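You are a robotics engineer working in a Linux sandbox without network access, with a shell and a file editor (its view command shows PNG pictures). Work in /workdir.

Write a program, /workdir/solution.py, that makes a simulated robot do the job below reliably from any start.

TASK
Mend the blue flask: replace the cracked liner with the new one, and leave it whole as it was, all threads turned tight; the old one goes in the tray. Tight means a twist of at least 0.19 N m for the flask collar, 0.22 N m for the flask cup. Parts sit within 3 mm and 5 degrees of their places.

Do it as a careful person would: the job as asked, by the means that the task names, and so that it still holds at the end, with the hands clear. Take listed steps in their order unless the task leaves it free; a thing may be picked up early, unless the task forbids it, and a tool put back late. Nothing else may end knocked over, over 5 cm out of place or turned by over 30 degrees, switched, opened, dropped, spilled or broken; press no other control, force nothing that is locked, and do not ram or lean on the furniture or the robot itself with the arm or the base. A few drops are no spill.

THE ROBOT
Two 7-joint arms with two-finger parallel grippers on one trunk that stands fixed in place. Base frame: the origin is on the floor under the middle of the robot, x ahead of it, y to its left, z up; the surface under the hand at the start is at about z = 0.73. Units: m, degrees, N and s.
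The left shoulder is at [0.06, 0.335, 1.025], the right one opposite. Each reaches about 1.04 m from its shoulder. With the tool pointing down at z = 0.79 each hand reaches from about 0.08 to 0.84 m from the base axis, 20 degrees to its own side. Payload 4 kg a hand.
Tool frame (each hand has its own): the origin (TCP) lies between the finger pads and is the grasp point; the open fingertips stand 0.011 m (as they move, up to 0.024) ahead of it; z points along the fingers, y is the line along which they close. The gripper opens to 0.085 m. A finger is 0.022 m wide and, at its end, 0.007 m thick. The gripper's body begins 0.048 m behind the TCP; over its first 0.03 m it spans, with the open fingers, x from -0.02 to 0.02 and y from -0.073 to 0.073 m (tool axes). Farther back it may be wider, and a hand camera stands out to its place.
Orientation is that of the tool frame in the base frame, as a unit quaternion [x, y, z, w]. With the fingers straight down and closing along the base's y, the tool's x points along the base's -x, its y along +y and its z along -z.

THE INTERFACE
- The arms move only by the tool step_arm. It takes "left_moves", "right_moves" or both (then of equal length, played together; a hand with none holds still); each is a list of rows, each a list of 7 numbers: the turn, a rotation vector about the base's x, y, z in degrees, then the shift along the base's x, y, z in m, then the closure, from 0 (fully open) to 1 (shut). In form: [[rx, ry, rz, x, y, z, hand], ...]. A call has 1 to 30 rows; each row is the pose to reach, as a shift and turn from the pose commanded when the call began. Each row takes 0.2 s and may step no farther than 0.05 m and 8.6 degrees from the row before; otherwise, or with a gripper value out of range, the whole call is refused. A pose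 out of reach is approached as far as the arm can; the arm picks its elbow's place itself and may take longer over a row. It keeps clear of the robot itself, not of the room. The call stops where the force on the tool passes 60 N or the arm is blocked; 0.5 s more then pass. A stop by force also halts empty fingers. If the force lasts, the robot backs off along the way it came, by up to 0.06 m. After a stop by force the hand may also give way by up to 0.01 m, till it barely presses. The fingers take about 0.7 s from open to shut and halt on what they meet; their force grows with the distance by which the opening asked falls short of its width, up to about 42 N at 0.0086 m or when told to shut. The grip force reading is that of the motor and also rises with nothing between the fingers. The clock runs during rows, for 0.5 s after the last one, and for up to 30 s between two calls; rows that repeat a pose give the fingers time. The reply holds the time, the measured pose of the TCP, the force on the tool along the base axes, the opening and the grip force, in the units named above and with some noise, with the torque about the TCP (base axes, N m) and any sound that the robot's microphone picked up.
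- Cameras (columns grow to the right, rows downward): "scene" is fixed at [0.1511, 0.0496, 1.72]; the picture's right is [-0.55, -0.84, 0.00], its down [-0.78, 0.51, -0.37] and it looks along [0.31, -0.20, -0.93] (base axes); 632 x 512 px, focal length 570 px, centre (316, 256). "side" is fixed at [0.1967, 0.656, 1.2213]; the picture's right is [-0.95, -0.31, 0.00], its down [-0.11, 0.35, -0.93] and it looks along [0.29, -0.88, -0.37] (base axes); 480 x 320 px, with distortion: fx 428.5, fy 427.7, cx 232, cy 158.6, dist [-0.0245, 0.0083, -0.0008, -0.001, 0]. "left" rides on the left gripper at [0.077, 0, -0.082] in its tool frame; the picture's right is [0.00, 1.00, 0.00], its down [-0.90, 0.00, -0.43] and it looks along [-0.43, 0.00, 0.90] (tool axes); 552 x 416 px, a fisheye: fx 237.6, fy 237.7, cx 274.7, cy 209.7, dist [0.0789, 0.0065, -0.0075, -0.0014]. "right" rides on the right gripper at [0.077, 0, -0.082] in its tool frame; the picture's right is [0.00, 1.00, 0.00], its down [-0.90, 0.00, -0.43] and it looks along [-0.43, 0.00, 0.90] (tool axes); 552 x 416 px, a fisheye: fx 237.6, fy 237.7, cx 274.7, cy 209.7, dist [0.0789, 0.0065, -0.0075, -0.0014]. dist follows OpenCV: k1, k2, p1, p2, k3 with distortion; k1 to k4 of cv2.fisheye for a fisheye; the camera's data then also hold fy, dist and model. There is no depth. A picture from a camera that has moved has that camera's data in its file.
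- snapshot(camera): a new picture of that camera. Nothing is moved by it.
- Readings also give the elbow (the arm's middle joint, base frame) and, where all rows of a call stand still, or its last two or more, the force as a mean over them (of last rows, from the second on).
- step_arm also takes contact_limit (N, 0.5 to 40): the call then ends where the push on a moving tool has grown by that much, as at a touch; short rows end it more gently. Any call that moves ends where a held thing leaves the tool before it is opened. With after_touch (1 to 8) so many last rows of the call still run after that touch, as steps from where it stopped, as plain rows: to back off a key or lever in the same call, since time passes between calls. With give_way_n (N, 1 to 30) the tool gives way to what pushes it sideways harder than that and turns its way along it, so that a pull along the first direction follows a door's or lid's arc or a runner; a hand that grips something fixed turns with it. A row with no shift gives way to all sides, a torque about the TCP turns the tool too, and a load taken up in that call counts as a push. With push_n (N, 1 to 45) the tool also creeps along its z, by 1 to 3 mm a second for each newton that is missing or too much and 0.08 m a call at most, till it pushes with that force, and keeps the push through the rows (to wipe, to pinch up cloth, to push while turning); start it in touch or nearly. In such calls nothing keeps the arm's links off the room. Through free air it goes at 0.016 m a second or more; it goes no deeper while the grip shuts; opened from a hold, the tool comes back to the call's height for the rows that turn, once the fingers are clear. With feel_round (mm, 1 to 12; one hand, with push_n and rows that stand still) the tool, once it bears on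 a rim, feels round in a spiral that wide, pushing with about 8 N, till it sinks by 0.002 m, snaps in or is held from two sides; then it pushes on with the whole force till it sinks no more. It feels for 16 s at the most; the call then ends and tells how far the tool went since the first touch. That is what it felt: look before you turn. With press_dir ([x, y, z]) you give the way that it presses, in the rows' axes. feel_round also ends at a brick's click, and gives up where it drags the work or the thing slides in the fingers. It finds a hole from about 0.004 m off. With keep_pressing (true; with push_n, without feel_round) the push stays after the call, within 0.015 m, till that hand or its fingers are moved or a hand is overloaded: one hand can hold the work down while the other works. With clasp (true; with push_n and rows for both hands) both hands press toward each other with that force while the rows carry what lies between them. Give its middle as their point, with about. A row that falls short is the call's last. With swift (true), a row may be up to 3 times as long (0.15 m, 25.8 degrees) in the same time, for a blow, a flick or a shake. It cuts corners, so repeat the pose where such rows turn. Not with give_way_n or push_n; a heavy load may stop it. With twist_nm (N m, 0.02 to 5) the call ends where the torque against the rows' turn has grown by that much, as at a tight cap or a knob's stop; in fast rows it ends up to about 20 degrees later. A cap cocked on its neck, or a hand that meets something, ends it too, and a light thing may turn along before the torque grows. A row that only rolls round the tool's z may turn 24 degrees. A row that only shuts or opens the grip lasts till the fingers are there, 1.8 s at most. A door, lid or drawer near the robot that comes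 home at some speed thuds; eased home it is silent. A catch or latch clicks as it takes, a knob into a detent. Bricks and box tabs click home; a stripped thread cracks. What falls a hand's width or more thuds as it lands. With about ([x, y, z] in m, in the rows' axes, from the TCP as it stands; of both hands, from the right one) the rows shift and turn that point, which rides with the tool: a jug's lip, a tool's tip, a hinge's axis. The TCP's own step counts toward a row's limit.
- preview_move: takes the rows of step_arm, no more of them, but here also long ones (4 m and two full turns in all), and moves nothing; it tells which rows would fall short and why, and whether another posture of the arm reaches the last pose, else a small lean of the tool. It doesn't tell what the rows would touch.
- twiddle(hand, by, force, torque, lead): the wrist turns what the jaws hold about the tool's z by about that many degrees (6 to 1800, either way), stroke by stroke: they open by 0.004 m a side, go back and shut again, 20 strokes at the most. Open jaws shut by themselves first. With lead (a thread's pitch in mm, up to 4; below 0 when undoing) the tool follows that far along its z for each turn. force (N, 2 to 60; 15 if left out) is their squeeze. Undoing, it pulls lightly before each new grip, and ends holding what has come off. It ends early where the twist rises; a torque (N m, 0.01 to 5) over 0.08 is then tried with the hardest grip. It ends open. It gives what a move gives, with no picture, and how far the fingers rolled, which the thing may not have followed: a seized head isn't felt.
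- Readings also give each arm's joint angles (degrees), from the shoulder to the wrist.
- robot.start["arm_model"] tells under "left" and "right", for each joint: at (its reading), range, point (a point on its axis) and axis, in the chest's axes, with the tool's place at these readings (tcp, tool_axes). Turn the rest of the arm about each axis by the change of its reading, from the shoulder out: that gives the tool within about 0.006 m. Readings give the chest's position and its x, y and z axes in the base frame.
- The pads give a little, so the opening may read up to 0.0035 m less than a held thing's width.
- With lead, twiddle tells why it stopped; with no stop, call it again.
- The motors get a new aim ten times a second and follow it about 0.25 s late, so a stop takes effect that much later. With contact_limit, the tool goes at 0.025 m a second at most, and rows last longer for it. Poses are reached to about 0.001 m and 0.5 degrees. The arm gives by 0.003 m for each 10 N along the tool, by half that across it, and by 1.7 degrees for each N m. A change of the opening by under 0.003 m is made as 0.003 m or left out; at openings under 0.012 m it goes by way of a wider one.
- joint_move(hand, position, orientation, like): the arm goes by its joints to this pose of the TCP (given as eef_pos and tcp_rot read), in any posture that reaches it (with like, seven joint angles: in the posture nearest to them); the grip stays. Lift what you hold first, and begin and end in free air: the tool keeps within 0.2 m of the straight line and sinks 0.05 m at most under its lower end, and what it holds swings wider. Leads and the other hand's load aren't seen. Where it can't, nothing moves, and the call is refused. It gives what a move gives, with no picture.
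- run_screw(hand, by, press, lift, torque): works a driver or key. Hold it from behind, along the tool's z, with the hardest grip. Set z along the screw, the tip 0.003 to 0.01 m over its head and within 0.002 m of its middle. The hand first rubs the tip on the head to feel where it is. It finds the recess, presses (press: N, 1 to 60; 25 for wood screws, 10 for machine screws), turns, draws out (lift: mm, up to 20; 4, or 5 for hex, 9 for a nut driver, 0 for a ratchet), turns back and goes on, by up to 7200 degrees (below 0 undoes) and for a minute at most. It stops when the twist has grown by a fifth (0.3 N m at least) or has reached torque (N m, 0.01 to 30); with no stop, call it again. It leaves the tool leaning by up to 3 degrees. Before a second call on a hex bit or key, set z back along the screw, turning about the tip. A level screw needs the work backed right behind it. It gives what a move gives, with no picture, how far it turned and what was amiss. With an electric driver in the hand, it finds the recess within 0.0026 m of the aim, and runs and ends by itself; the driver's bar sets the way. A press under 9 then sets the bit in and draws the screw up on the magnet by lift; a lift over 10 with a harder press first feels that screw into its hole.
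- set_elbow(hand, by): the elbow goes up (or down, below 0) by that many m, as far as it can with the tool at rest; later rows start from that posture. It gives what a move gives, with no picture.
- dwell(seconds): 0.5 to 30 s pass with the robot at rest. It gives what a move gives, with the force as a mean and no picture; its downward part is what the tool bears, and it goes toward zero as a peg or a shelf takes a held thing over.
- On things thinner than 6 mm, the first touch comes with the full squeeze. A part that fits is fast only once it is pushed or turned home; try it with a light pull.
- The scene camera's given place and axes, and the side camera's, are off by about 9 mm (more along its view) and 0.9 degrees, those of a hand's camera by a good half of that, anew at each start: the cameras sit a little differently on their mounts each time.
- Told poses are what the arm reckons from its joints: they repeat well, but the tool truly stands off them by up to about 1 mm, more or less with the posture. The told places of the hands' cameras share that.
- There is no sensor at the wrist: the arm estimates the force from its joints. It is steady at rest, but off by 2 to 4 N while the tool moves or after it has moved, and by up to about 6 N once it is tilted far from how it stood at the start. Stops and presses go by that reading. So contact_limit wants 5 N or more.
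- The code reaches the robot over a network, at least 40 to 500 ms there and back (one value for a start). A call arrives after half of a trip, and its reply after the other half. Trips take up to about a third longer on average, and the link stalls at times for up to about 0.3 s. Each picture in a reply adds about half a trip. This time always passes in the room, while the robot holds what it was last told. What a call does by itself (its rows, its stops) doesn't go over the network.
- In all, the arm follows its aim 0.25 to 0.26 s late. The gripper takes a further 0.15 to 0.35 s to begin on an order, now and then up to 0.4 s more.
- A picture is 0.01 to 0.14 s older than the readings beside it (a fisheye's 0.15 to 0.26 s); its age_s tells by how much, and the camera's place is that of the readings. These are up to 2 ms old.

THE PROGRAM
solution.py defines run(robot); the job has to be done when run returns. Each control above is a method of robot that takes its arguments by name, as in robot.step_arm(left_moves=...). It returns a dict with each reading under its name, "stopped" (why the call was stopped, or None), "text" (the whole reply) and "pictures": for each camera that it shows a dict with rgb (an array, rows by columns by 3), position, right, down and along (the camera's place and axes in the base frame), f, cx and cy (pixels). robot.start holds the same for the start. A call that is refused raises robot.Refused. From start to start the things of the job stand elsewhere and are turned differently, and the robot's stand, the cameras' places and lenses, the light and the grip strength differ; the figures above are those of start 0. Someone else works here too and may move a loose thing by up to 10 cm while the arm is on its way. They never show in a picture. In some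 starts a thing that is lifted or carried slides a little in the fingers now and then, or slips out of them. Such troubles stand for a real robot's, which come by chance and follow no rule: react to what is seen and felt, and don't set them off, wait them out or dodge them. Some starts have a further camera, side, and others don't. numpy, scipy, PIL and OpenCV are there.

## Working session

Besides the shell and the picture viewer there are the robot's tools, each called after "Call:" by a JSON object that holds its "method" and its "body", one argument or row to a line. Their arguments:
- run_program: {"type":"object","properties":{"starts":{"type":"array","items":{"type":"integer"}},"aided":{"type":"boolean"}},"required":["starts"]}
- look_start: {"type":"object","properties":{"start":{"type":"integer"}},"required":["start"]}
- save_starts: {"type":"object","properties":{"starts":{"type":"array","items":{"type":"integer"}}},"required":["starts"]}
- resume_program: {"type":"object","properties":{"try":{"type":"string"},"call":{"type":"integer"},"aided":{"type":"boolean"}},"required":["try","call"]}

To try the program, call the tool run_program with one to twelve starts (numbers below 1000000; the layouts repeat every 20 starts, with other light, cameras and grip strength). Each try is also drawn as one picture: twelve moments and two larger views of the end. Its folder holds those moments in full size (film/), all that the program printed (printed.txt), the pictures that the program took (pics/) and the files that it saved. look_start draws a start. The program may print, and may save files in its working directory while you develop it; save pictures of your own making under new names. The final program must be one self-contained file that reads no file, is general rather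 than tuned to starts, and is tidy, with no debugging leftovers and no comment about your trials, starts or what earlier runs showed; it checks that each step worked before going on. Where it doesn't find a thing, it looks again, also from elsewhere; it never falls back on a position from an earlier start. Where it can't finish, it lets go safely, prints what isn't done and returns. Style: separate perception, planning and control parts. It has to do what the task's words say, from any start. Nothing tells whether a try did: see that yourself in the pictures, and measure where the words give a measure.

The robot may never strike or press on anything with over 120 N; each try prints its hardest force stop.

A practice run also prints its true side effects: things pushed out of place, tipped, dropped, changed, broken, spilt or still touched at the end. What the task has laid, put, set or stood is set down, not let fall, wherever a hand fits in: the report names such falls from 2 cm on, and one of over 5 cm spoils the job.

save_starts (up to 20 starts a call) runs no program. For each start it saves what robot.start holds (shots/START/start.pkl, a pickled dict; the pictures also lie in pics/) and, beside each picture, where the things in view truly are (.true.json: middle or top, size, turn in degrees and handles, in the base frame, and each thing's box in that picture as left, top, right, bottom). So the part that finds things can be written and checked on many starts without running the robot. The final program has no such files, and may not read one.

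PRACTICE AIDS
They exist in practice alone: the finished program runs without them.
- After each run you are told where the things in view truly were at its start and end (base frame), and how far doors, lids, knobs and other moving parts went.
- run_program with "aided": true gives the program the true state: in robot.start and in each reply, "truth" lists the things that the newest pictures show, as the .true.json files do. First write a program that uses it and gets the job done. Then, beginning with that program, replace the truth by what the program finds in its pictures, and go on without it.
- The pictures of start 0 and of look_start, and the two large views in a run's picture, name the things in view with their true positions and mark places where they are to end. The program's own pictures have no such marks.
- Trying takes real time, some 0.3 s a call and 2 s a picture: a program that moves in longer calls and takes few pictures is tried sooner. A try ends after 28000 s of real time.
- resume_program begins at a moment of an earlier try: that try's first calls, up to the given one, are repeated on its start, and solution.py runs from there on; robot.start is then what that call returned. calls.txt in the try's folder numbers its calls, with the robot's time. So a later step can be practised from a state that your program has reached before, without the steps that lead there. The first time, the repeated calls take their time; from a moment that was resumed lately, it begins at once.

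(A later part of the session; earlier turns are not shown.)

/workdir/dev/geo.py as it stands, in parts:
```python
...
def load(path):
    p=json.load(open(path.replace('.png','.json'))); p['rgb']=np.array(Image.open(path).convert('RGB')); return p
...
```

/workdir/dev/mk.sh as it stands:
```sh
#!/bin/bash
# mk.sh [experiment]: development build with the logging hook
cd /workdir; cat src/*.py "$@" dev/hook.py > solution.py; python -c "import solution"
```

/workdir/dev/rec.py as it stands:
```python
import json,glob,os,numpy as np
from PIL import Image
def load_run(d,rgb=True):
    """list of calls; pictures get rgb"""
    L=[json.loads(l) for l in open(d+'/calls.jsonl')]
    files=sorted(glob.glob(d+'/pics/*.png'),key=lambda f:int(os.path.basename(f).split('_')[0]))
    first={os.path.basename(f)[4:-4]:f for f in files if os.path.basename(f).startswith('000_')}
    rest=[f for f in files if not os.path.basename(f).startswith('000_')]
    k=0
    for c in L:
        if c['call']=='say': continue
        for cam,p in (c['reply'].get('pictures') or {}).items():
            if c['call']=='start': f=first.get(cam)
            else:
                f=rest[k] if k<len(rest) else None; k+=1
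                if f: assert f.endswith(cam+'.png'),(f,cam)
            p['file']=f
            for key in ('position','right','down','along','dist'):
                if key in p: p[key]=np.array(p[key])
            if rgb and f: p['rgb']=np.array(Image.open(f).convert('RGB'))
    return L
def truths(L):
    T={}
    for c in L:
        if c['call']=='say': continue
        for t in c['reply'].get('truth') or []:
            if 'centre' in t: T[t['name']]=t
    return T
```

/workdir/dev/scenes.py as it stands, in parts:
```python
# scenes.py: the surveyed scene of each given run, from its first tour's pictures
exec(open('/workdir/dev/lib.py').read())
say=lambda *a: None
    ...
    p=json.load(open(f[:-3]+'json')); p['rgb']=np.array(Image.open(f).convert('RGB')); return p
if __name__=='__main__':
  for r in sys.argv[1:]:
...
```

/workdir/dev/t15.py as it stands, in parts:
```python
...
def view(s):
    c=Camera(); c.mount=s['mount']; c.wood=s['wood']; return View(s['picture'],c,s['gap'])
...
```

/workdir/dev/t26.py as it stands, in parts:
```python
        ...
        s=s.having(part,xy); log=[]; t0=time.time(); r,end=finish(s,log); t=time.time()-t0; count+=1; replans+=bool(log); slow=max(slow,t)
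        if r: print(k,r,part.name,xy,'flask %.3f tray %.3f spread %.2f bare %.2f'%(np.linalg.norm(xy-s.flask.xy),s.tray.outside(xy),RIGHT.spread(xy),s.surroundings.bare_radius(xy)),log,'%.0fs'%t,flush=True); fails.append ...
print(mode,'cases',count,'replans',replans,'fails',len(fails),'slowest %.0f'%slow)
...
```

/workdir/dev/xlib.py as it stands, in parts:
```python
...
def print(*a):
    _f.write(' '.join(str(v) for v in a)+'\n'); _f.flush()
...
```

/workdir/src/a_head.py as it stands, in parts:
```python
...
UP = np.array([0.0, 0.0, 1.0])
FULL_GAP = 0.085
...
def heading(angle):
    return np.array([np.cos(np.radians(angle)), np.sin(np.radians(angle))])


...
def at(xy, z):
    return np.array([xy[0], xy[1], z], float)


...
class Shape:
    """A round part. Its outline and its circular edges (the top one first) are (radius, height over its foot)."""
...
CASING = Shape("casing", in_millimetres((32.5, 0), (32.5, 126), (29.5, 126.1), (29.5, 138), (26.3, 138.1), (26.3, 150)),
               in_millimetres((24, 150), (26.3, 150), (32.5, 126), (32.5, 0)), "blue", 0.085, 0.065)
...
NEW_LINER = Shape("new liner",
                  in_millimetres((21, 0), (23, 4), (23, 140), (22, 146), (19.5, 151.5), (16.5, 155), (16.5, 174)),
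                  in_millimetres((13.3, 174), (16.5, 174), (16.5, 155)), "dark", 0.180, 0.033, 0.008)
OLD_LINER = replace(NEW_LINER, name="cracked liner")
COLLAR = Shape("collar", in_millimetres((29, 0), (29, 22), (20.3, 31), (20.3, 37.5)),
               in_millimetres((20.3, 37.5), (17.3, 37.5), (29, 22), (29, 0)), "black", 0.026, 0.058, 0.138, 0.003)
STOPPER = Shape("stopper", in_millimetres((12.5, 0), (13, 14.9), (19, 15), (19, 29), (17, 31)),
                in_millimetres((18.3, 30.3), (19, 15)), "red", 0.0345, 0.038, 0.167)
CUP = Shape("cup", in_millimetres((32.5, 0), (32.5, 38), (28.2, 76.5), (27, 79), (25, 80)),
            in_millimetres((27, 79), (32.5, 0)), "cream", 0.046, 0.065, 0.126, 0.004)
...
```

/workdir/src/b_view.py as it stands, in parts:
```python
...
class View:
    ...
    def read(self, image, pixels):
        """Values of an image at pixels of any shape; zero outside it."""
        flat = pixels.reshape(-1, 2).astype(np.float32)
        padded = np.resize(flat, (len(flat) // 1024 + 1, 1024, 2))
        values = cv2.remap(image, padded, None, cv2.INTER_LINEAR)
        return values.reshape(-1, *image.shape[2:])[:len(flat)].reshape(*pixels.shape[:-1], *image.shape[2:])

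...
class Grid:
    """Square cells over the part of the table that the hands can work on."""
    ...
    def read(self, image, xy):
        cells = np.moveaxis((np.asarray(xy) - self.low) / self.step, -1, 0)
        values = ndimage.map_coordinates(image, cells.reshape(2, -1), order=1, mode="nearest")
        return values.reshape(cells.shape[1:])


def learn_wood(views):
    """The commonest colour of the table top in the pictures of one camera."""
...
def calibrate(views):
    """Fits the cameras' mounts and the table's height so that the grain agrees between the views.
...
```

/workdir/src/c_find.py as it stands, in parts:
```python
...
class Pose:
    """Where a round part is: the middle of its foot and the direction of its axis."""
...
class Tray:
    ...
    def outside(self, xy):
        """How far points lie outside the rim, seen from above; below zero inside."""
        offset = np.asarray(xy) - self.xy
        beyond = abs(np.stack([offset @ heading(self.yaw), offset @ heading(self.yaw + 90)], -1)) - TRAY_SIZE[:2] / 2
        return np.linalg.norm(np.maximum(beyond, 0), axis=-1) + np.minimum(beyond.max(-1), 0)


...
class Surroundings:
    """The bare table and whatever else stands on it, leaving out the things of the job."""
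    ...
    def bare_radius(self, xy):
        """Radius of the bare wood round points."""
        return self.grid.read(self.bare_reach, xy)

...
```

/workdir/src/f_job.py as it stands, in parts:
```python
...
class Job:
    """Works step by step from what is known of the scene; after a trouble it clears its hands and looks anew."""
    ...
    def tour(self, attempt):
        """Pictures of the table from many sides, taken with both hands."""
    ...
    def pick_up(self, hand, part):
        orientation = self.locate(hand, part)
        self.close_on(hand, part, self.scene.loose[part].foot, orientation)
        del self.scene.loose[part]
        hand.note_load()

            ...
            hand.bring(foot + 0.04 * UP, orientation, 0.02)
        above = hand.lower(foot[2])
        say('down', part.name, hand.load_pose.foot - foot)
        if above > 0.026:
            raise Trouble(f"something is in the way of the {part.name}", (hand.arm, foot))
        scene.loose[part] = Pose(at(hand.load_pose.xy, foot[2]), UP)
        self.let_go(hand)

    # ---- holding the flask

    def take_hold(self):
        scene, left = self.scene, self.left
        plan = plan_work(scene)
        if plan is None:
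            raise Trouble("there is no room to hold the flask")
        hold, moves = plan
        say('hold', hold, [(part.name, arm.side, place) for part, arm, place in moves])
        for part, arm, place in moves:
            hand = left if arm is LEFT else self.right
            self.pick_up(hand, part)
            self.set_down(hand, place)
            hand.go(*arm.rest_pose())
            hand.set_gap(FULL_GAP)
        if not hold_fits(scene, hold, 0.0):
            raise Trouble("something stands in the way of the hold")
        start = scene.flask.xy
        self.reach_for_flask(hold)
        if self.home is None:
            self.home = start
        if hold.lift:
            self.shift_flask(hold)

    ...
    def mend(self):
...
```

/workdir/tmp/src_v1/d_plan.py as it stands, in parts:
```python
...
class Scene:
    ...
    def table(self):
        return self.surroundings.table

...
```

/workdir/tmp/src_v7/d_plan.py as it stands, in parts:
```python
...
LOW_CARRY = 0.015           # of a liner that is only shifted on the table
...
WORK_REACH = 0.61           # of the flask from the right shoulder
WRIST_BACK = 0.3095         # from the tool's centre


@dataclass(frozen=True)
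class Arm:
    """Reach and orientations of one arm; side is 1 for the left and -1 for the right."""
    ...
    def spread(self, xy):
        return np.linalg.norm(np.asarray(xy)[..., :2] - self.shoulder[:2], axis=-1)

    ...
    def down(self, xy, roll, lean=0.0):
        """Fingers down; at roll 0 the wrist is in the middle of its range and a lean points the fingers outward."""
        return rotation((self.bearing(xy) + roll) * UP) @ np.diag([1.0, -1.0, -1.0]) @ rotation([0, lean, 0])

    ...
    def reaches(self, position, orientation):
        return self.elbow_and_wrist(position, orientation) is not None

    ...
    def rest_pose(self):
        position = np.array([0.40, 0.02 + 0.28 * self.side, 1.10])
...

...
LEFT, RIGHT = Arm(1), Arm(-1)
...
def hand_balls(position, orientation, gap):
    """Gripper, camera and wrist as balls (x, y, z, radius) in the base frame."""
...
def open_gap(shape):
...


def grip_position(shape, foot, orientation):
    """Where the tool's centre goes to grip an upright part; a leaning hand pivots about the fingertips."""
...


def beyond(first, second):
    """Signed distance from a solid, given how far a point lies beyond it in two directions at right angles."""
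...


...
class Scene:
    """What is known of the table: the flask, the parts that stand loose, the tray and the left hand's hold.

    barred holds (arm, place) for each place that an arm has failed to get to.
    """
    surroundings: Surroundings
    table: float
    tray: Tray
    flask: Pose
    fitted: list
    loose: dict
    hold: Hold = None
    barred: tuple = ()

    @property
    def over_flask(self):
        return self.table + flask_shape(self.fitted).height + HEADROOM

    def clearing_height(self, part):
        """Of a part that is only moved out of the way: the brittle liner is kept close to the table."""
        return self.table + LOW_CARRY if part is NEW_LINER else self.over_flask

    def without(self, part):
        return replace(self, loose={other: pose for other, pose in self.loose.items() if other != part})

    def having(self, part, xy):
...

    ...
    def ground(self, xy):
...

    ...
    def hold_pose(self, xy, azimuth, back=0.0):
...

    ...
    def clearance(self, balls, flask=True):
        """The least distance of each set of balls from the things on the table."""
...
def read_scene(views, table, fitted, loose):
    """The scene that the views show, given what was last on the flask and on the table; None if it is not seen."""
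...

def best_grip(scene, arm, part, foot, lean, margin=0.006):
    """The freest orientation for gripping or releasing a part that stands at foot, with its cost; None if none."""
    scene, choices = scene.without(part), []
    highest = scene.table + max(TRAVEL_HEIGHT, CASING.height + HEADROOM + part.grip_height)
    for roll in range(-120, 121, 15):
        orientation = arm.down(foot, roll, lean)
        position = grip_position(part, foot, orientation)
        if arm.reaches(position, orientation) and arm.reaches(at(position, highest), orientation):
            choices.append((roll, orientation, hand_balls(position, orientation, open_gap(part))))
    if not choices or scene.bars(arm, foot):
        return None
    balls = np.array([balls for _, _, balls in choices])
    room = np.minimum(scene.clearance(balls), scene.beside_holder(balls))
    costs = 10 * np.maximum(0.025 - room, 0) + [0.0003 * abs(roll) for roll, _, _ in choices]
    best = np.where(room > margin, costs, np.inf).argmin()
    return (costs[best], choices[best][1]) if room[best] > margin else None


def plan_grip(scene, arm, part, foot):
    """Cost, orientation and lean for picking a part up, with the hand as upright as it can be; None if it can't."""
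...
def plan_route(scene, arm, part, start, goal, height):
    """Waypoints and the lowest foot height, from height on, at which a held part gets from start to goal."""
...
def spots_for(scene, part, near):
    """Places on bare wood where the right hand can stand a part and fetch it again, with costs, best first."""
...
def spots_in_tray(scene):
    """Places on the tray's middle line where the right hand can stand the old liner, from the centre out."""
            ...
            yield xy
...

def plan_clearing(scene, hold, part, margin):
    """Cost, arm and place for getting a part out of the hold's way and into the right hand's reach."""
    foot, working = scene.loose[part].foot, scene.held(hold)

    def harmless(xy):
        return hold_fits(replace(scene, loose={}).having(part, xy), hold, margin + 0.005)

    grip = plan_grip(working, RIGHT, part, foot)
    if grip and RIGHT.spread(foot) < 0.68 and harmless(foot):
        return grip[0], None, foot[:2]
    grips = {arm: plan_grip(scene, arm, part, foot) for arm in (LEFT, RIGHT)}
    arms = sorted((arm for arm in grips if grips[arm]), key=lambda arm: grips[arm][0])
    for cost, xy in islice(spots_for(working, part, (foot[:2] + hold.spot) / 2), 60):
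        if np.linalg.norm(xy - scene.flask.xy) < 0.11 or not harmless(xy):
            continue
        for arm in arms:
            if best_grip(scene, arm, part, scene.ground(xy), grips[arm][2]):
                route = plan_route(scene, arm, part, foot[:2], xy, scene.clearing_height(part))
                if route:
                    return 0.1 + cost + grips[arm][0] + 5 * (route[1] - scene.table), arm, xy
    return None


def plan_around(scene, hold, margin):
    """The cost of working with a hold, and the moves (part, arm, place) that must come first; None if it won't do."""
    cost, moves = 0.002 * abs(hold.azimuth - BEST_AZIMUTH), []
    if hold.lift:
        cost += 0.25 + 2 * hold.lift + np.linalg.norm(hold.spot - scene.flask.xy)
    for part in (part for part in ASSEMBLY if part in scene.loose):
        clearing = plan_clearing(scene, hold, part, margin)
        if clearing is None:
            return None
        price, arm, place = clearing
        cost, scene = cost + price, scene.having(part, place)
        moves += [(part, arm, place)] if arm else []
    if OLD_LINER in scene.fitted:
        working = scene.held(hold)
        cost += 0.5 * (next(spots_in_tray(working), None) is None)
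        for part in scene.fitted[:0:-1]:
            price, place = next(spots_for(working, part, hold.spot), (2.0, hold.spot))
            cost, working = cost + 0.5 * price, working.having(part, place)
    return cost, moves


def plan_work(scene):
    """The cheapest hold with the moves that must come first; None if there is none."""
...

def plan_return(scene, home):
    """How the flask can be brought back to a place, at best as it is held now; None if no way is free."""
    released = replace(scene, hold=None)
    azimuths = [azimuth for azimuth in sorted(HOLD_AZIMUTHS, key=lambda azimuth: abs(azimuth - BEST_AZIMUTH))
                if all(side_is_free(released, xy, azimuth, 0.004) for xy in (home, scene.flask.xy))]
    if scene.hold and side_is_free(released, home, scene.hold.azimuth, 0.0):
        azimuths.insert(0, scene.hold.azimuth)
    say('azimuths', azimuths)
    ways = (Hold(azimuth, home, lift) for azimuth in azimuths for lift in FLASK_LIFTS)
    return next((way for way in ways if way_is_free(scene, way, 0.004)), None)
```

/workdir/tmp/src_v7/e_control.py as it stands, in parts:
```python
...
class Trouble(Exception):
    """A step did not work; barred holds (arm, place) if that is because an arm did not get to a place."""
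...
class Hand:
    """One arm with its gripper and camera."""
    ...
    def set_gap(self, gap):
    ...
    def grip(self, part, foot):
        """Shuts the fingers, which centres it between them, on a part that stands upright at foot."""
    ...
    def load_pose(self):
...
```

```bash
cd /workdir && cat > dev/sim.py <<'E'
# sim.py layouts K [seed]: the job's logic with perfect hands and eyes, and one part moved at random
exec(open('/workdir/dev/lib.py').read())
import copy as _copy, io, contextlib, collections
np.set_printoptions(precision=3)
say=lambda *a: None
def load_scene(k):
    d=pickle.load(open(f'/workdir/tmp/scenes/{k:02d}.pkl','rb')); S=Surroundings.__new__(Surroundings)
    S.grid,S.table,S.bare_reach,S.distances=Grid(0.01),d['table'],d['bare'],d['dist']
    return Scene(S,d['table'],Tray(*d['tray']),Pose(d['flask'],UP),[OLD_LINER,COLLAR,STOPPER,CUP],{NEW_LINER:Pose(d['liner'],UP)})
Surroundings.__deepcopy__=lambda s,m: s
Shape.__deepcopy__=lambda s,m: s
Arm.__deepcopy__=lambda s,m: s
class SHand(Hand):
    def __init__(s,rig,name): Hand.__init__(s,rig,name); s.p,s.o=s.arm.rest_pose()
    position=property(lambda s:s.p); orientation=property(lambda s:s.o); gap=property(lambda s:s.load.part.width if s.load else 0.08)
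    def look(s): return s
    def past(s,*a): return s
    def change_posture(s,p,o,j): s.p,s.o=p,o
    def go(s,p,o=None,step=0): s.p=np.array(p); s.o=s.o if o is None else o
    def feel(s,shift,force,turn=0): s.p=s.p+shift; return False
    def rows(s,*a,**k): return False
    def raise_elbow(s): pass
    def spans(s,part): return True
    def note_load(s): pass
    def follow_load(s,v): return 0,0
    def lower(s,floor): s.p=s.p+(floor-s.load_pose.foot[2])*UP; return 0.0
class SRig:
    def __init__(s): s.left,s.right=SHand(s,'left'),SHand(s,'right')
def track(part,views,known,allowed):
    J=SJob.now
    if J.jump and J.jump[0] is part:
        xy=J.jump[1]; J.jump=None; J.scene.loose[part]=Pose(J.scene.ground(xy),UP); return J.scene.loose[part]
    return known
def fit(shape,views,pose,*a): return replace(pose,quality=1.0)
class SJob(Job):
    def __init__(s,scene):
        class R: start={}
        Job.__init__(s,R); s.rig=SRig(); s.left,s.right=s.rig.left,s.rig.right; s.first=scene; s.jump=None; s.shots=None; s.log=[]; s.skip=False
    def clear_hands(s):
        if not s.skip: Job.clear_hands(s)
    def survey(s,attempt):
        if s.skip: s.skip=False; return
        s.scene=s.first if s.scene is None else replace(s.scene,hold=None); s.stowed=False
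        if s.log.count('survey')>2: raise Stuck
        s.log.append('survey')
    def watch(s,v): return False
    def check_hold(s): pass
    def measure_flask(s): pass
    def lift_of(s,part): return 0.0
    def pull_free(s): s.scene.fitted.remove(s.right.load.part); return True
    def unscrew(s,part,start): s.pull_free()
    def screw_on(s,part): pass
    def seat(s,part): pass
    def set_down(s,hand,*a):
        part=hand.load.part; Job.set_down(s,hand,*a); s.log.append(f'{hand.name[0]}:{part.name}>{s.scene.loose[part].xy}')
        if len(s.log)>40: raise Stuck
    def shift_flask(s,way): Job.shift_flask(s,way); s.log.append(f'flask>{way.spot}')
    def put_on(s,part):
        if s.shots is not None and part not in s.shots:
            shots,s.shots=s.shots,None; shots[part]=_copy.deepcopy(s); s.shots=shots
        Job.put_on(s,part)
class Stuck(BaseException): pass
def play(J):
    SJob.now=J; out=io.StringIO()
    with contextlib.redirect_stdout(out):
        try: J.mend()
        except Stuck: pass
    return out.getvalue().strip().split('\n')
def jumps(scene,part,rng,gap=0.008):
    while True:
        xy=scene.loose[part].xy+rng.uniform(0.04,0.10)*heading(rng.uniform(0,360))
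        others=[(CASING,scene.flask),*scene.without(part).loose.items()]
        if any(np.linalg.norm(xy-p.xy)<o.radius+part.radius+gap for o,p in others): continue
        if scene.tray.outside(xy)<part.radius+gap or scene.surroundings.bare_radius(xy)<part.radius+gap: continue
        if scene.hold:
            B=hand_balls(*scene.hold_pose(scene.flask.xy,scene.hold.azimuth),CASING.width)
            if (beyond(np.linalg.norm(B[:,:2]-xy,axis=1)-part.radius,B[:,2]-scene.table-part.height)-B[:,3]).min()<0: continue
        yield xy
def baseline(k):
    J=SJob(load_scene(k)); J.shots={}; return J,play(J)
def case(shot,part,xy):
    J=_copy.deepcopy(shot); J.jump=(part,xy); J.skip=True; J.log=[]; t=time.time(); return J,play(J),time.time()-t
if __name__=='__main__':
    K=int(sys.argv[2]); seed=int(sys.argv[3]) if len(sys.argv)>3 else 0; C=collections.Counter(); bad=[]
    for k in eval(sys.argv[1]):
        J,out=baseline(k); rng=np.random.default_rng(seed*100+k)
        if len(out)>1: print(k,'BASE',out)
        for part,shot in J.shots.items():
            for xy in islice(jumps(shot.scene,part,rng),K):
                S,out,t=case(shot,part,xy); ok=out[-1].startswith('Done')
                kind='FAIL' if not ok else 'direct' if len(out)==1 else 'astray' if any('stays' in o for o in out) else 'replan'
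                C[part.name,kind]+=1
                if kind in('FAIL','astray'):
                    sc=shot.scene; near={o.name:round(float(np.linalg.norm(xy-p.xy)),3) for o,p in [(CASING,sc.flask),*sc.without(part).loose.items()] if np.linalg.norm(xy-p.xy)<0.13}
                    print(k,kind,part.name,xy,near,'tray %.3f bare %.3f'%(sc.tray.outside(xy),sc.surroundings.bare_radius(xy)),'spread %.2f'%RIGHT.spread(xy),[o[9:40] for o in out[:2]],'%.0fs'%t,flush=True); bad.append((k,part.name,xy))
    print(sorted(C.items())); pickle.dump(bad,open(f'/workdir/tmp/bad_{eval(sys.argv[1])[0]}_{seed}.pkl','wb'))
E
export OMP_NUM_THREADS=1 OPENBLAS_NUM_THREADS=1; time (timeout 560 python dev/sim.py 'range(0,10)' 10 > tmp/a.txt 2>&1 & timeout 560 python dev/sim.py 'range(10,20)' 10 > tmp/b.txt 2>&1; wait); cat tmp/a.txt tmp/b.txt | cut -c1-250
```

```text
[(('collar', 'direct'), 93), (('collar', 'replan'), 7), (('cup', 'direct'), 100), (('new liner', 'direct'), 98), (('new liner', 'replan'), 2), (('stopper', 'direct'), 96), (('stopper', 'replan'), 4)]
[(('collar', 'direct'), 92), (('collar', 'replan'), 8), (('cup', 'direct'), 99), (('cup', 'replan'), 1), (('new liner', 'direct'), 100), (('stopper', 'direct'), 94), (('stopper', 'replan'), 6)]
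real	0m34.448s
user	1m4.673s
sys	0m0.091s
```

```bash
cd /workdir && export OMP_NUM_THREADS=1 OPENBLAS_NUM_THREADS=1; cat > dev/t42.py <<'E'
__name__='x'; exec(open('/workdir/dev/sim.py').read())
J,out=baseline(0); print(J.log,out)
S,out,t=case(J.shots[STOPPER],STOPPER,np.array([0.521,-0.071])); print(S.log,out,t)
E
python dev/t42.py; time (timeout 570 python dev/sim.py 'range(0,10)' 120 1 > tmp/a.txt 2>&1 & timeout 570 python dev/sim.py 'range(10,20)' 120 1 > tmp/b.txt 2>&1; wait); cat tmp/a.txt tmp/b.txt | cut -c1-250
```

```text
['survey', 'r:cup>[ 0.46 -0.1 ]', 'r:stopper>[0.46 0.  ]', 'r:collar>[ 0.54 -0.18]', 'r:cracked liner>[ 0.518 -0.292]'] ['Done: the flask is mended and the cracked liner is in the tray.']
['survey', 'survey', 'survey'] ['Trouble: the stopper cannot be gripped where it stands.', 'Trouble: there is no room to hold the flask.', 'Trouble: there is no room to hold the flask.', 'Trouble: there is no room to hold the flask.'] 26.62103772163391
0 FAIL collar [ 0.54  -0.095] {'casing': 0.07, 'cup': 0.08, 'stopper': 0.124} tray 0.132 bare 0.145 spread 0.54 ['the collar cannot be gripped wh', 'there is no room to hold the fl'] 24s
0 FAIL stopper [ 0.527 -0.055] {'casing': 0.066, 'cup': 0.081} tray 0.172 bare 0.158 spread 0.54 ['the stopper cannot be gripped w', 'there is no room to hold the fl'] 26s
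0 FAIL stopper [ 0.53  -0.036] {'casing': 0.065, 'cup': 0.095} tray 0.191 bare 0.155 spread 0.56 ['the stopper cannot be gripped w', 'there is no room to hold the fl'] 26s
1 FAIL collar [ 0.308 -0.07 ] {'cup': 0.076, 'stopper': 0.115} tray 0.039 bare 0.123 spread 0.36 ['the collar cannot be gripped wh', 'there is no room to hold the fl'] 15s
4 FAIL stopper [ 0.512 -0.176] {'cup': 0.068} tray 0.028 bare 0.207 spread 0.48 ['the stopper cannot be gripped w', 'there is no room to hold the fl'] 15s
4 FAIL stopper [ 0.518 -0.175] {'cup': 0.074} tray 0.028 bare 0.202 spread 0.49 ['the stopper cannot be gripped w', 'there is no room to hold the fl'] 15s
6 FAIL stopper [ 0.423 -0.183] {'cup': 0.063} tray 0.030 bare 0.078 spread 0.39 ['the stopper cannot be gripped w', 'there is no room to hold the fl'] 19s
6 FAIL stopper [ 0.424 -0.185] {'cup': 0.065} tray 0.029 bare 0.079 spread 0.39 ['the stopper cannot be gripped w', 'there is no room to hold the fl'] 20s
[(('collar', 'FAIL'), 2), (('collar', 'direct'), 1090), (('collar', 'replan'), 108), (('cup', 'direct'), 1192), (('cup', 'replan'), 8), (('new liner', 'direct'), 1197), (('new liner', 'replan'), 3), (('stopper', 'FAIL'), 6), (('stopper', 'direct'), 1
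13 FAIL collar [ 0.563 -0.188] {'cup': 0.07} tray 0.041 bare 0.122 spread 0.52 ['the collar cannot be gripped wh', 'there is no room to hold the fl'] 22s
16 FAIL collar [ 0.57 -0.21] {} tray 0.039 bare 0.045 spread 0.53 ['the collar cannot be gripped wh', 'there is no room to hold the fl'] 11s
16 FAIL collar [ 0.585 -0.213] {} tray 0.054 bare 0.041 spread 0.54 ['the collar cannot be gripped wh', 'there is no room to hold the fl'] 11s
16 FAIL collar [ 0.569 -0.211] {} tray 0.038 bare 0.046 spread 0.52 ['the collar cannot be gripped wh', 'there is no room to hold the fl'] 11s
19 FAIL cup [ 0.426 -0.084] {'casing': 0.075, 'cracked liner': 0.109} tray 0.043 bare 0.149 spread 0.44 ['the cup cannot be gripped where', 'there is no room to hold the fl'] 18s
19 FAIL cup [ 0.417 -0.081] {'casing': 0.081, 'cracked liner': 0.111} tray 0.046 bare 0.158 spread 0.44 ['the cup cannot be gripped where', 'there is no room to hold the fl'] 19s
[(('collar', 'FAIL'), 4), (('collar', 'direct'), 1113), (('collar', 'replan'), 83), (('cup', 'FAIL'), 2), (('cup', 'direct'), 1194), (('cup', 'replan'), 4), (('new liner', 'direct'), 1200), (('stopper', 'direct'), 1078), (('stopper', 'replan'), 122)]
real	7m22.034s
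user	13m23.612s
sys	0m0.173s
```

```bash
cd /workdir && export OMP_NUM_THREADS=1 OPENBLAS_NUM_THREADS=1; cat > dev/t43.py <<'E'
__name__='x'; exec(open('/workdir/dev/sim.py').read())
bad=[(0,'stopper',np.array([0.521,-0.071]))]+sum([pickle.load(open(f,'rb')) for f in sorted(glob.glob('/workdir/tmp/bad_*_1.pkl'))],[])
B={}
def best(scene,part,gap=None,rolls=range(-120,121,15),leans=(0,12,24,-12,-24,36)):
    foot=scene.loose[part].foot; sc=scene.without(part); out=[]
    for arm in (RIGHT,LEFT):
        b=(-1,)
        for lean in leans:
            for roll in rolls:
                o=arm.down(foot,roll,lean); p=grip_position(part,foot,o)
                if arm.reaches(p,o) and arm.reaches(at(p,scene.table+0.27),o): b=max(b,(round(float(sc.clearance(hand_balls(p,o,gap or open_gap(part))))*1000),roll,lean))
        out.append(b)
    return out
for k,name,xy in bad:
    if k not in B: B[k]=baseline(k)[0]
    part=PARTS_[name]; sc=replace(B[k].shots[part].scene,hold=None).having(part,xy)
    print(k,name,xy,'now',best(sc,part),'fine',best(sc,part,None,range(-150,151,5),(0,12,24,36,-12,-24,-36)),'narrow',best(sc,part,min(part.width+0.012,0.085)))
    for q in sc.loose:
        if q is not part and np.linalg.norm(sc.loose[q].xy-xy)<0.16: print('      without',q.name,best(sc.without(q),part),'| its own',best(sc,q))
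E
python dev/t43.py
```

```text
0 stopper [ 0.521 -0.071] now [(-1,), (5, -105, -12)] fine [(0, -150, 0), (5, -105, -12)] narrow [(-1,), (5, -105, -12)]
      without cup [(30, 0, 36), (34, -120, -24)] | its own [(50, 0, 36), (52, 75, 36)]
0 collar [ 0.54  -0.095] now [(-1,), (4, -120, -12)] fine [(3, 150, -12), (4, -115, -12)] narrow [(-1,), (4, -120, -12)]
      without cup [(22, 30, 36), (28, -90, -24)] | its own [(33, 0, 36), (34, 75, 36)]
      without stopper [(-1,), (4, -120, -12)] | its own [(58, 45, -24), (60, -45, 36)]
0 stopper [ 0.527 -0.055] now [(-1,), (3, -90, -12)] fine [(2, 150, -12), (4, -95, -12)] narrow [(-1, -90, 36), (5, -90, -12)]
      without cup [(21, -15, 36), (22, -120, -24)] | its own [(61, 0, 24), (59, 75, 36)]
0 stopper [ 0.53  -0.036] now [(3, -75, 36), (6, -15, 36)] fine [(8, 100, -36), (8, -10, 36)] narrow [(9, -75, 36), (7, -15, 36)]
      without cup [(21, 120, -24), (20, 30, 36)] | its own [(69, 15, 24), (75, -90, -12)]
1 collar [ 0.308 -0.07 ] now [(5, 105, 12), (6, 30, 0)] fine [(9, 110, 12), (8, 35, -12)] narrow [(7, 105, 12), (7, 30, -12)]
      without cup [(31, -45, 24), (32, 60, 36)] | its own [(32, 75, -24), (29, 15, 24)]
      without stopper [(5, 105, 12), (6, 30, 0)] | its own [(49, 60, 36), (47, -45, 0)]
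4 stopper [ 0.512 -0.176] now [(1, 60, 0), (4, -45, 12)] fine [(4, 65, -12), (4, 135, -12)] narrow [(4, -105, 24), (6, -45, 12)]
      without cup [(12, 90, 36), (14, -30, 12)] | its own [(28, 45, 36), (28, 120, -12)]
      without cracked liner [(1, 75, -24), (4, -45, 12)] | its own [(129, 75, 36), (127, -30, -12)]
4 stopper [ 0.518 -0.175] now [(4, -105, 24), (6, -45, 12)] fine [(6, 70, -12), (6, 135, -12)] narrow [(7, -105, 24), (7, -45, 12)]
      without cup [(12, 90, 36), (14, -30, 12)] | its own [(28, 60, 36), (28, 120, -12)]
      without cracked liner [(4, 75, -24), (6, -45, 12)] | its own [(129, 75, 36), (127, -30, -12)]
6 stopper [ 0.423 -0.183] now [(2, 105, 24), (1, 0, 0)] fine [(4, 110, 24), (1, 0, 0)] narrow [(0, 120, 24), (-1,)]
      without cup [(23, -30, 24), (25, 45, 36)] | its own [(43, 60, 12), (45, -30, 12)]
      without cracked liner [(2, 105, 24), (1, 0, 0)] | its own [(142, 75, 12), (141, -45, 36)]
6 stopper [ 0.424 -0.185] now [(1, 120, 24), (-1,)] fine [(4, 115, 24), (1, 5, 0)] narrow [(3, 120, 24), (0, 90, 36)]
      without cup [(22, -30, 24), (24, 45, 36)] | its own [(43, 60, 12), (47, -30, 12)]
      without cracked liner [(2, 120, 36), (-1,)] | its own [(142, 75, 12), (141, -45, 36)]
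13 collar [ 0.563 -0.188] now [(4, 45, 0), (3, -60, 36)] fine [(6, 55, -24), (3, 120, -36)] narrow [(6, 45, -12), (5, -60, 36)]
      without cup [(31, 75, 36), (17, -45, 24)] | its own [(30, 30, 36), (20, 60, 36)]
      without cracked liner [(4, 45, 0), (3, -60, 36)] | its own [(86, 45, 36), (83, 120, 12)]
16 collar [ 0.57 -0.21] now [(3, 15, 12), (-1,)] fine [(5, 10, 12), (-1,)] narrow [(4, 15, 12), (0, 45, 24)]
      without cup [(3, 15, 12), (-1,)] | its own [(45, 60, 0), (37, -30, 12)]
      without cracked liner [(3, 15, 12), (1, 60, 36)] | its own [(130, 60, 36), (123, -45, 24)]
16 collar [ 0.585 -0.213] now [(5, 30, 12), (-1,)] fine [(8, -145, 0), (-1,)] narrow [(8, 30, 24), (-1,)]
      without cup [(5, 30, 12), (-1,)] | its own [(45, 60, 0), (37, -30, 12)]
16 collar [ 0.569 -0.211] now [(2, 15, 12), (-1,)] fine [(6, 10, 12), (-1,)] narrow [(3, 15, 12), (0, 45, 24)]
      without cup [(2, 15, 12), (-1,)] | its own [(45, 60, 0), (37, -30, 12)]
      without cracked liner [(2, 15, 12), (2, 60, 36)] | its own [(130, 60, 36), (123, -45, 24)]
19 cup [ 0.426 -0.084] now [(1, 60, 12), (-1,)] fine [(4, 55, 12), (3, 140, 12)] narrow [(2, 60, 12), (0, 90, 24)]
      without cracked liner [(14, 45, 36), (15, -60, -24)] | its own [(116, 60, 36), (109, -45, 0)]
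19 cup [ 0.417 -0.081] now [(5, 45, 12), (0, 90, 36)] fine [(7, 50, 12), (7, 135, 12)] narrow [(5, 45, 12), (3, 90, 36)]
      without cracked liner [(14, 30, 36), (18, -60, -12)] | its own [(116, 60, 36), (110, -30, 0)]
```

```bash
cd /workdir && export OMP_NUM_THREADS=1 OPENBLAS_NUM_THREADS=1; python - <<'E'
def sub(f,a,b):
    s=open(f).read(); assert s.count(a)==1,(f,a,s.count(a)); open(f,'w').write(s.replace(a,b))
P='src/d_plan.py'; J='src/f_job.py'
sub(P,'''WRIST_BACK = 0.3095         # from the tool's centre
''','''WRIST_BACK = 0.3095         # from the tool's centre
MARGIN, LEAST_MARGIN = 0.006, 0.001     # round a gripping hand
''')
sub(P,'''    barred holds (arm, place) for each place that an arm has failed to get to.
''','''    barred holds (arm, place) for each place that an arm has failed to get to; margin is the room that a grip needs.
''')
sub(P,'''    barred: tuple = ()

''','''    barred: tuple = ()
    margin: float = MARGIN

''')
sub(P,'''the brittle liner is kept close to the table."""
        return self.table + LOW_CARRY if part is NEW_LINER else self.over_flask''','''the brittle liners are kept close to the table."""
        return self.table + LOW_CARRY if part in (NEW_LINER, OLD_LINER) else self.over_flask''')
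sub(P,'''def best_grip(scene, arm, part, foot, lean, margin=0.006):''','''def best_grip(scene, arm, part, foot, lean, margin=0.0):''')
sub(P,'''    scene, choices = scene.without(part), []
''','''    scene, margin, choices = scene.without(part), max(margin, scene.margin), []
''')
sub(P,'''def plan_clearing(scene, hold, part, margin):''','''def grips_for(scene, part):
    """Cost, arm and lean for each arm that can pick a loose part up, cheapest first."""
    grips = [(plan_grip(scene, arm, part, scene.loose[part].foot), arm) for arm in (LEFT, RIGHT)]
    return sorted(((grip[0], arm, grip[2]) for grip, arm in grips if grip), key=lambda grip: grip[0])


def plan_move(scene, part, grips, xy):
    """Cost and arm for moving a loose part to a place with one of these grips; None if it can't be done."""
    for cost, arm, lean in grips:
        if best_grip(scene, arm, part, scene.ground(xy), lean):
            route = plan_route(scene, arm, part, scene.loose[part].xy, xy, scene.clearing_height(part))
            if route:
                return cost + 5 * (route[1] - scene.table), arm
    return None


def plan_clearing(scene, hold, part, margin):''')
s=open(P).read(); a=s.index("    grips = {arm: plan_grip(scene, arm, part, foot) for arm in (LEFT, RIGHT)}"); b=s.index("def plan_around")
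s=s[:a]+'''    grips = grips_for(scene, part)
    for cost, xy in islice(spots_for(working, part, (foot[:2] + hold.spot) / 2), 60 if grips else 0):
        if np.linalg.norm(xy - scene.flask.xy) > 0.11 and harmless(xy):
            move = plan_move(scene, part, grips, xy)
            if move:
                return 0.1 + cost + move[0], move[1], xy
    return None


'''+s[b:]
open(P,'w').write(s)
sub(P,'''def plan_return(scene, home):''','''def plan_making_room(scene):
    """A move (part, arm, place) of a part that hems another in, after which the work can be planned; None if none."""
    for part, pose in scene.loose.items():
        grips, tried = grips_for(scene, part), [pose.xy]
        if not grips or not plan_work(scene.without(part)):
            continue
        places = spots_in_tray(scene) if part is OLD_LINER else (xy for _, xy in spots_for(scene, part, pose.xy))
        for xy in islice(places, 60):
            if len(tried) < 6 and np.linalg.norm(xy - tried, axis=1).min() > 0.035:
                tried.append(xy)
                move = plan_move(scene, part, grips, xy)
                if move and plan_work(scene.having(part, xy)):
                    return part, move[1], xy
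    return None


def plan_return(scene, home):''')
sub(J,'''    # ---- holding the flask

    def take_hold(self):
        scene, left = self.scene, self.left
        plan = plan_work(scene)
        if plan is None:
            raise Trouble("there is no room to hold the flask")
''','''    def move_aside(self, part, arm, place):
        hand = self.left if arm is LEFT else self.right
        self.pick_up(hand, part)
        self.set_down(hand, place)
        hand.go(*arm.rest_pose())
        hand.set_gap(FULL_GAP)

    def make_room(self):
        """Takes a part away that hems another in or, if that does not help, lets the hands pass closer to things."""
        move = plan_making_room(self.scene)
        say('room', move and (move[0].name, move[1].side, move[2]))
        if move:
            self.move_aside(*move)
        elif self.scene.margin > LEAST_MARGIN:
            self.scene.margin = LEAST_MARGIN
        else:
            raise Trouble("there is no room to work on the flask")

    # ---- holding the flask

    def take_hold(self):
        scene = self.scene
        plan = plan_work(scene)
        if plan is None:
            self.make_room()
            return
''')
sub(J,'''        for part, arm, place in moves:
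            hand = left if arm is LEFT else self.right
            self.pick_up(hand, part)
            self.set_down(hand, place)
            hand.go(*arm.rest_pose())
            hand.set_gap(FULL_GAP)
''','''        for move in moves:
            self.move_aside(*move)
''')
E
cat > dev/t44.py <<'E'
__name__='x'; exec(open('/workdir/dev/sim.py').read())
bad=[(0,'stopper',np.array([0.521,-0.071]))]+sum([pickle.load(open(f,'rb')) for f in sorted(glob.glob('/workdir/tmp/bad_*_%s.pkl'%sys.argv[1]))],[])
B={}
for k,name,xy in bad:
    if k not in B: B[k]=baseline(k)[0]
    part=PARTS_[name]; S,out,t=case(B[k].shots[part],part,xy); print(k,name,xy,S.log,[o[:30] for o in out[1:]],S.scene.margin,'%.0fs'%t,flush=True)
E
python dev/t44.py 1 | cut -c1-260
```

```text
0 stopper [ 0.521 -0.071] ['survey', 'r:cup>[ 0.42 -0.1 ]', 'l:stopper>[ 0.5  -0.16]'] ['Done: the flask is mended and '] 0.006 2s
0 collar [ 0.54  -0.095] ['survey', 'l:cup>[ 0.42 -0.1 ]', 'r:collar>[ 0.5  -0.16]'] ['Done: the flask is mended and '] 0.006 3s
0 stopper [ 0.527 -0.055] ['survey', 'r:cup>[ 0.46 -0.14]', 'r:stopper>[ 0.44 -0.04]'] ['Done: the flask is mended and '] 0.006 3s
0 stopper [ 0.53  -0.036] ['survey', 'l:cup>[ 0.46 -0.14]', 'r:stopper>[0.46 0.  ]'] ['Done: the flask is mended and '] 0.006 3s
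1 collar [ 0.308 -0.07 ] ['survey', 'l:cup>[0.24 0.02]'] ['Done: the flask is mended and '] 0.006 1s
4 stopper [ 0.512 -0.176] ['survey', 'r:cup>[ 0.42 -0.24]', 'flask>[0.604 0.167]'] ['Done: the flask is mended and '] 0.006 1s
4 stopper [ 0.518 -0.175] ['survey', 'r:cup>[ 0.42 -0.24]', 'flask>[0.604 0.167]'] ['Done: the flask is mended and '] 0.006 1s
6 stopper [ 0.423 -0.183] ['survey', 'l:cup>[ 0.48 -0.1 ]'] ['Done: the flask is mended and '] 0.006 1s
6 stopper [ 0.424 -0.185] ['survey', 'l:cup>[ 0.48 -0.1 ]'] ['Done: the flask is mended and '] 0.006 1s
13 collar [ 0.563 -0.188] ['survey', 'r:cup>[ 0.46 -0.22]', 'flask>[0.536 0.074]'] ['Done: the flask is mended and '] 0.006 1s
16 collar [ 0.57 -0.21] ['survey', 'r:collar>[ 0.5  -0.02]'] ['Done: the flask is mended and '] 0.001 1s
16 collar [ 0.585 -0.213] ['survey', 'r:collar>[ 0.5  -0.02]'] ['Done: the flask is mended and '] 0.001 1s
16 collar [ 0.569 -0.211] ['survey', 'r:collar>[ 0.5  -0.02]'] ['Done: the flask is mended and '] 0.001 1s
19 cup [ 0.426 -0.084] ['survey', 'r:cracked liner>[ 0.454 -0.192]', 'r:cup>[ 0.34 -0.06]'] ['Done: the flask is mended and '] 0.001 4s
19 cup [ 0.417 -0.081] ['survey', 'r:cracked liner>[ 0.454 -0.192]', 'r:cup>[ 0.34 -0.06]'] ['Done: the flask is mended and '] 0.006 2s
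```

```bash
cd /workdir && grep joint_move runs/039_start1000/calls.txt | head -6; cat > dev/x_wedge.py <<'E'


# ---- development only: begins with liner and collar already in place
def run(robot):
    job = Job(robot)
    views = job.tour(0)
    for hand in (job.left, job.right):
        hand.camera.wood = learn_wood([view for view in views if view.camera is hand.camera])
    table, patches = calibrate(views)
    say('cal', table, job.left.camera.mount, job.left.camera.wood, job.right.camera.mount, job.right.camera.wood)
    job.scene = read_scene(views, table, [NEW_LINER, COLLAR], {})
    job.secured, job.home = 2, job.scene.flask.xy
    job.mend()
E
bash dev/mk.sh dev/x_wedge.py; export OMP_NUM_THREADS=1 OPENBLAS_NUM_THREADS=1; sed -i 's/def jumps(scene,part,rng,gap=0.008)/def jumps(scene,part,rng,gap=0.003)/' dev/sim.py; nohup python dev/sim.py 'range(0,20)' 120 2 > tmp/c.txt 2>&1 &
```

```text
1 2.9 s joint_move
2 6.1 s joint_move
19 41.5 s joint_move
264 509.0 s joint_move
265 515.3 s joint_move
286 552.8 s joint_move
```

Call:
{"method": "resume_program", "body": {
  "try": "039_start1000",
  "call": 263,
  "aided": true
}}

```text
start 1000: the program ran to its end; ended at 848 s after 213 calls; force stops 0; side effects: none; picture: runs/041_start1000/film.png
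truly, at the start (base frame, m): flask casing middle [0.593, -0.05, 0.805], turned -63.0 degrees; new liner middle [0.469, 0.129, 0.817], turned -103.0 degrees; flask cup middle [0.593, -0.05, 0.896], turned -63.0 degrees; tray top [0.515, -0.29, 0.734], turned -90.0 degrees; tray middle [0.515, -0.29, 0.745], turned -90.0 degrees
truly, at the end (base frame, m): flask casing middle [0.59, -0.049, 0.805], turned -65.0 degrees; new liner middle [0.59, -0.049, 0.825], turned 139.0 degrees; flask cup middle [0.59, -0.049, 0.896], turned 49.0 degrees; cracked liner middle [0.518, -0.291, 0.821], turned 5.0 degrees; tray top [0.515, -0.29, 0.734], turned -90.0 degrees; lemon box middle [0.565, 0.305, 0.739], turned -4.0 degrees; tray middle [0.515, -0.29, 0.745], turned -90.0 degrees; lime box middle [0.585, 0.385, 0.739], turned 3.0 degrees; leaflet middle [0.787, -0.216, 0.863], turned -88.0 degrees; teal mailer right inner wall middle [0.445, 0.408, 0.731], turned to -0.0 degrees (shut 90.0, open 0.0)
truly, parts that move: teal mailer right inner wall turns from 90 (shut) to 0 (open) degrees: -0 at the start, -0 to -0 on the way, -0 at the end; teal mailer right wall top turns from 90 (shut) to 0 (open) degrees: -0 at the start, -0 to -0 on the way, -0 at the end; teal mailer right outer wall turns from 90 (shut) to 0 (open) degrees: -0 at the start, -0 to -0 on the way, -0 at the end; teal mailer right front ear turns from 90 (shut) to 0 (open) degrees: -0 at the start, -0 to -0 on the way, -0 at the end; teal mailer right back ear turns from 90 (shut) to 0 (open) degrees: 0 at the start, 0 to 0 on the way, 0 at the end; teal mailer right lid wing turns from 90 (shut) to 0 (open) degrees: 0 at the start, 0 to 0 on the way, 0 at the end
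Done: the flask is mended and the cracked liner is in the tray.
```

```bash
cd /workdir && python dev/show.py 041_start1000 0 400 t | grep -v -E "s tight|s screw|s find|s tray|slide casing" | cut -c1-190 | head -70; cat tmp/c.txt | cut -c1-230
```

```text
0 |    T | casing (0.591, -0.049, 0.805) t0 y-63 | new liner (0.591, -0.048, 0.825) t0 y142 | cup (0.46, -0.1, 0.77) t0 y133 | tray (0.515, -0.29, 0.745) t0 y-90
4 |    T | stopper (0.521, -0.071, 0.745) t0 y-52 | collar (0.591, -0.049, 0.887) t0 y-140 | cracked liner (0.518, -0.291, 0.821) t0 y5
18 532s calib 2149 0.3049929432610269 [0.7398 0.8719 1.2667 0.4968 0.6883 0.8323]
18 532s cal 0.730019006469306 [ 0.1126  0.5693 -0.534   0.0045 -0.0034 -0.0022] [0.1521 0.5473] [-0.2315  0.069  -0.1388 -0.0017  0.0014 -0.007 ] [0.1348 0.4974]
40 573s scene ['new liner', 'collar'] [ 0.5914 -0.0489] {'cracked liner': array([ 0.518 , -0.2932]), 'stopper': array([ 0.5214, -0.0709]), 'cup': array([ 0.46, -0.1 ])}
40 573s plan 0.012 13 0.39999999999999997
40 573s plan 0.012 13 0.8087419661948152
40 573s room ('cup', -1, array([ 0.42, -0.1 ]))
42 579s locate cup False (array([ 0.0006, -0.0009]), (0.55))
44 582s locate cup True (array([0.0003, 0.0003]), (0.35))
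48 589s note cup 0
49 |    T | cup (0.461, -0.1, 0.977) t0 y133
50 |    T | cup (0.419, -0.1, 0.976) t0 y106
51 593s slide cup 0.0 0.0 1.0
52 |    T | cup (0.42, -0.1, 0.81) t0 y108
53 |    T | cup (0.421, -0.099, 0.77) t0 y108
53 600s down cup [ 0.0008  0.0002 -0.0003]
56 605s plan 0.012 13 0.8087419661948152
56 605s hold Hold(azimuth=-75, spot=array([0.54, 0.  ]), lift=0.015) []
62 622s side [-0.0009 -0.0006  0.    ] 0.4
64 624s side [0. 0. 0.] 0.41
67 629s note casing 0
68 |    T | casing (0.591, -0.049, 0.82) t0 y-64 | new liner (0.59, -0.048, 0.84) t0 y140 | collar (0.591, -0.049, 0.901) t0 y-141
69 |    T | casing (0.539, -0.001, 0.821) t0 y-64 | new liner (0.539, 0.0, 0.841) t0 y140 | collar (0.539, -0.001, 0.903) t0 y-141
70 |    T | casing (0.539, -0.001, 0.805) t0 y-64 | new liner (0.539, 0.0, 0.825) t0 y140 | collar (0.539, -0.001, 0.887) t0 y-141
70 634s shift 3.473370771001072e-07
73 636s side [-0.0011  0.0004  0.    ] 0.38
76 639s note casing 0
83 650s flask ['new liner', 'collar'] [ 0.5392 -0.0014] [ 0.5381 -0.0014] 0.43 0.42
88 656s locate stopper False (array([-0.0009, -0.0013]), (0.54))
91 663s locate stopper True (array([ 0.0019, -0.0006]), (0.57))
95 667s note stopper 0
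96 |    T | stopper (0.521, -0.071, 0.953) t0 y-52
98 |    T | stopper (0.562, -0.139, 0.953) t0 y-151
99 675s slide stopper 0.0 0.5 0.99
100 |    T | stopper (0.561, -0.139, 0.784) t0 y-150
101 |    T | stopper (0.561, -0.139, 0.746) t0 y-150
101 682s down stopper [-0.      0.0001 -0.0001]
110 696s flask ['new liner', 'collar'] [ 0.5386 -0.0014] [ 0.5386 -0.0014] 0.43 0.42
114 702s locate stopper False (array([0.0016, 0.0006]), (0.63))
116 705s locate stopper True (array([ 0.    , -0.0003]), (0.5))
120 709s note stopper 0
121 |    T | stopper (0.562, -0.139, 0.952) t0 y-150
122 |    T | stopper (0.538, -0.001, 0.949) t0 y-134
123 714s slide stopper 6.0 -6.5 -0.36
125 |    T | stopper (0.538, -0.001, 0.913) t0 y-134
125 718s seat stopper -0.0024 [-0.0006  0.0001]
133 729s flask ['new liner', 'collar', 'stopper'] [ 0.5383 -0.0022] [ 0.5386 -0.0014] 0.49 0.41
136 734s locate cup False (array([0.    , 0.0006]), (0.55))
138 736s locate cup True (array([ 0.0012, -0.0006]), (0.37))
142 743s note cup 0
143 |    T | cup (0.421, -0.1, 0.993) t0 y108
144 |    T | cup (0.539, -0.001, 0.993) t0 y-130
145 751s slide cup 0.0 0.0 1.0
147 |    T | cup (0.539, -0.001, 0.913) t0 y-130
148 |    T | cup (0.538, -0.001, 0.902) t0 y-130
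148 757s seat cup 0.0003 [-0.0002  0.0007]
155 |    T | cup (0.538, -0.002, 0.9) t0 y20
160 |    T | cup (0.538, -0.001, 0.897) t0 y169
184 |    T | new liner (0.537, -0.001, 0.825) t0 y138
188 818s TIGHT at -6
191 821s height cup [-0.0017  0.0017  0.0004] 0.52
195 827s locate cracked liner False (array([-0.0003,  0.0012]), (0.43))
197 828s locate cracked liner True (array([ 0.    , -0.0006]), (0.43))
200 832s azimuths [-75, -75, -85, -65, -95, -105]
200 832s return Hold(azimuth=-75, spot=array([ 0.5911, -0.0489]), lift=0.015) Hold(azimuth=-75, spot=array([0.54, 0.  ]), lift=0.015)
202 |    T | casing (0.591, -0.048, 0.805) t0 y-65 | new liner (0.591, -0.048, 0.825) t0 y139 | cup (0.591, -0.048, 0.896) t0 y49
204 837s shift 0.015300124270270943
207 839s side [-0.0015  0.0015  0.    ] 0.47
210 842s note casing 0
[(('collar', 'direct'), 2213), (('collar', 'replan'), 187), (('cup', 'direct'), 2392), (('cup', 'replan'), 8), (('new liner', 'direct'), 2390), (('new liner', 'replan'), 10), (('stopper', 'direct'), 2211), (('stopper', 'replan'), 
```

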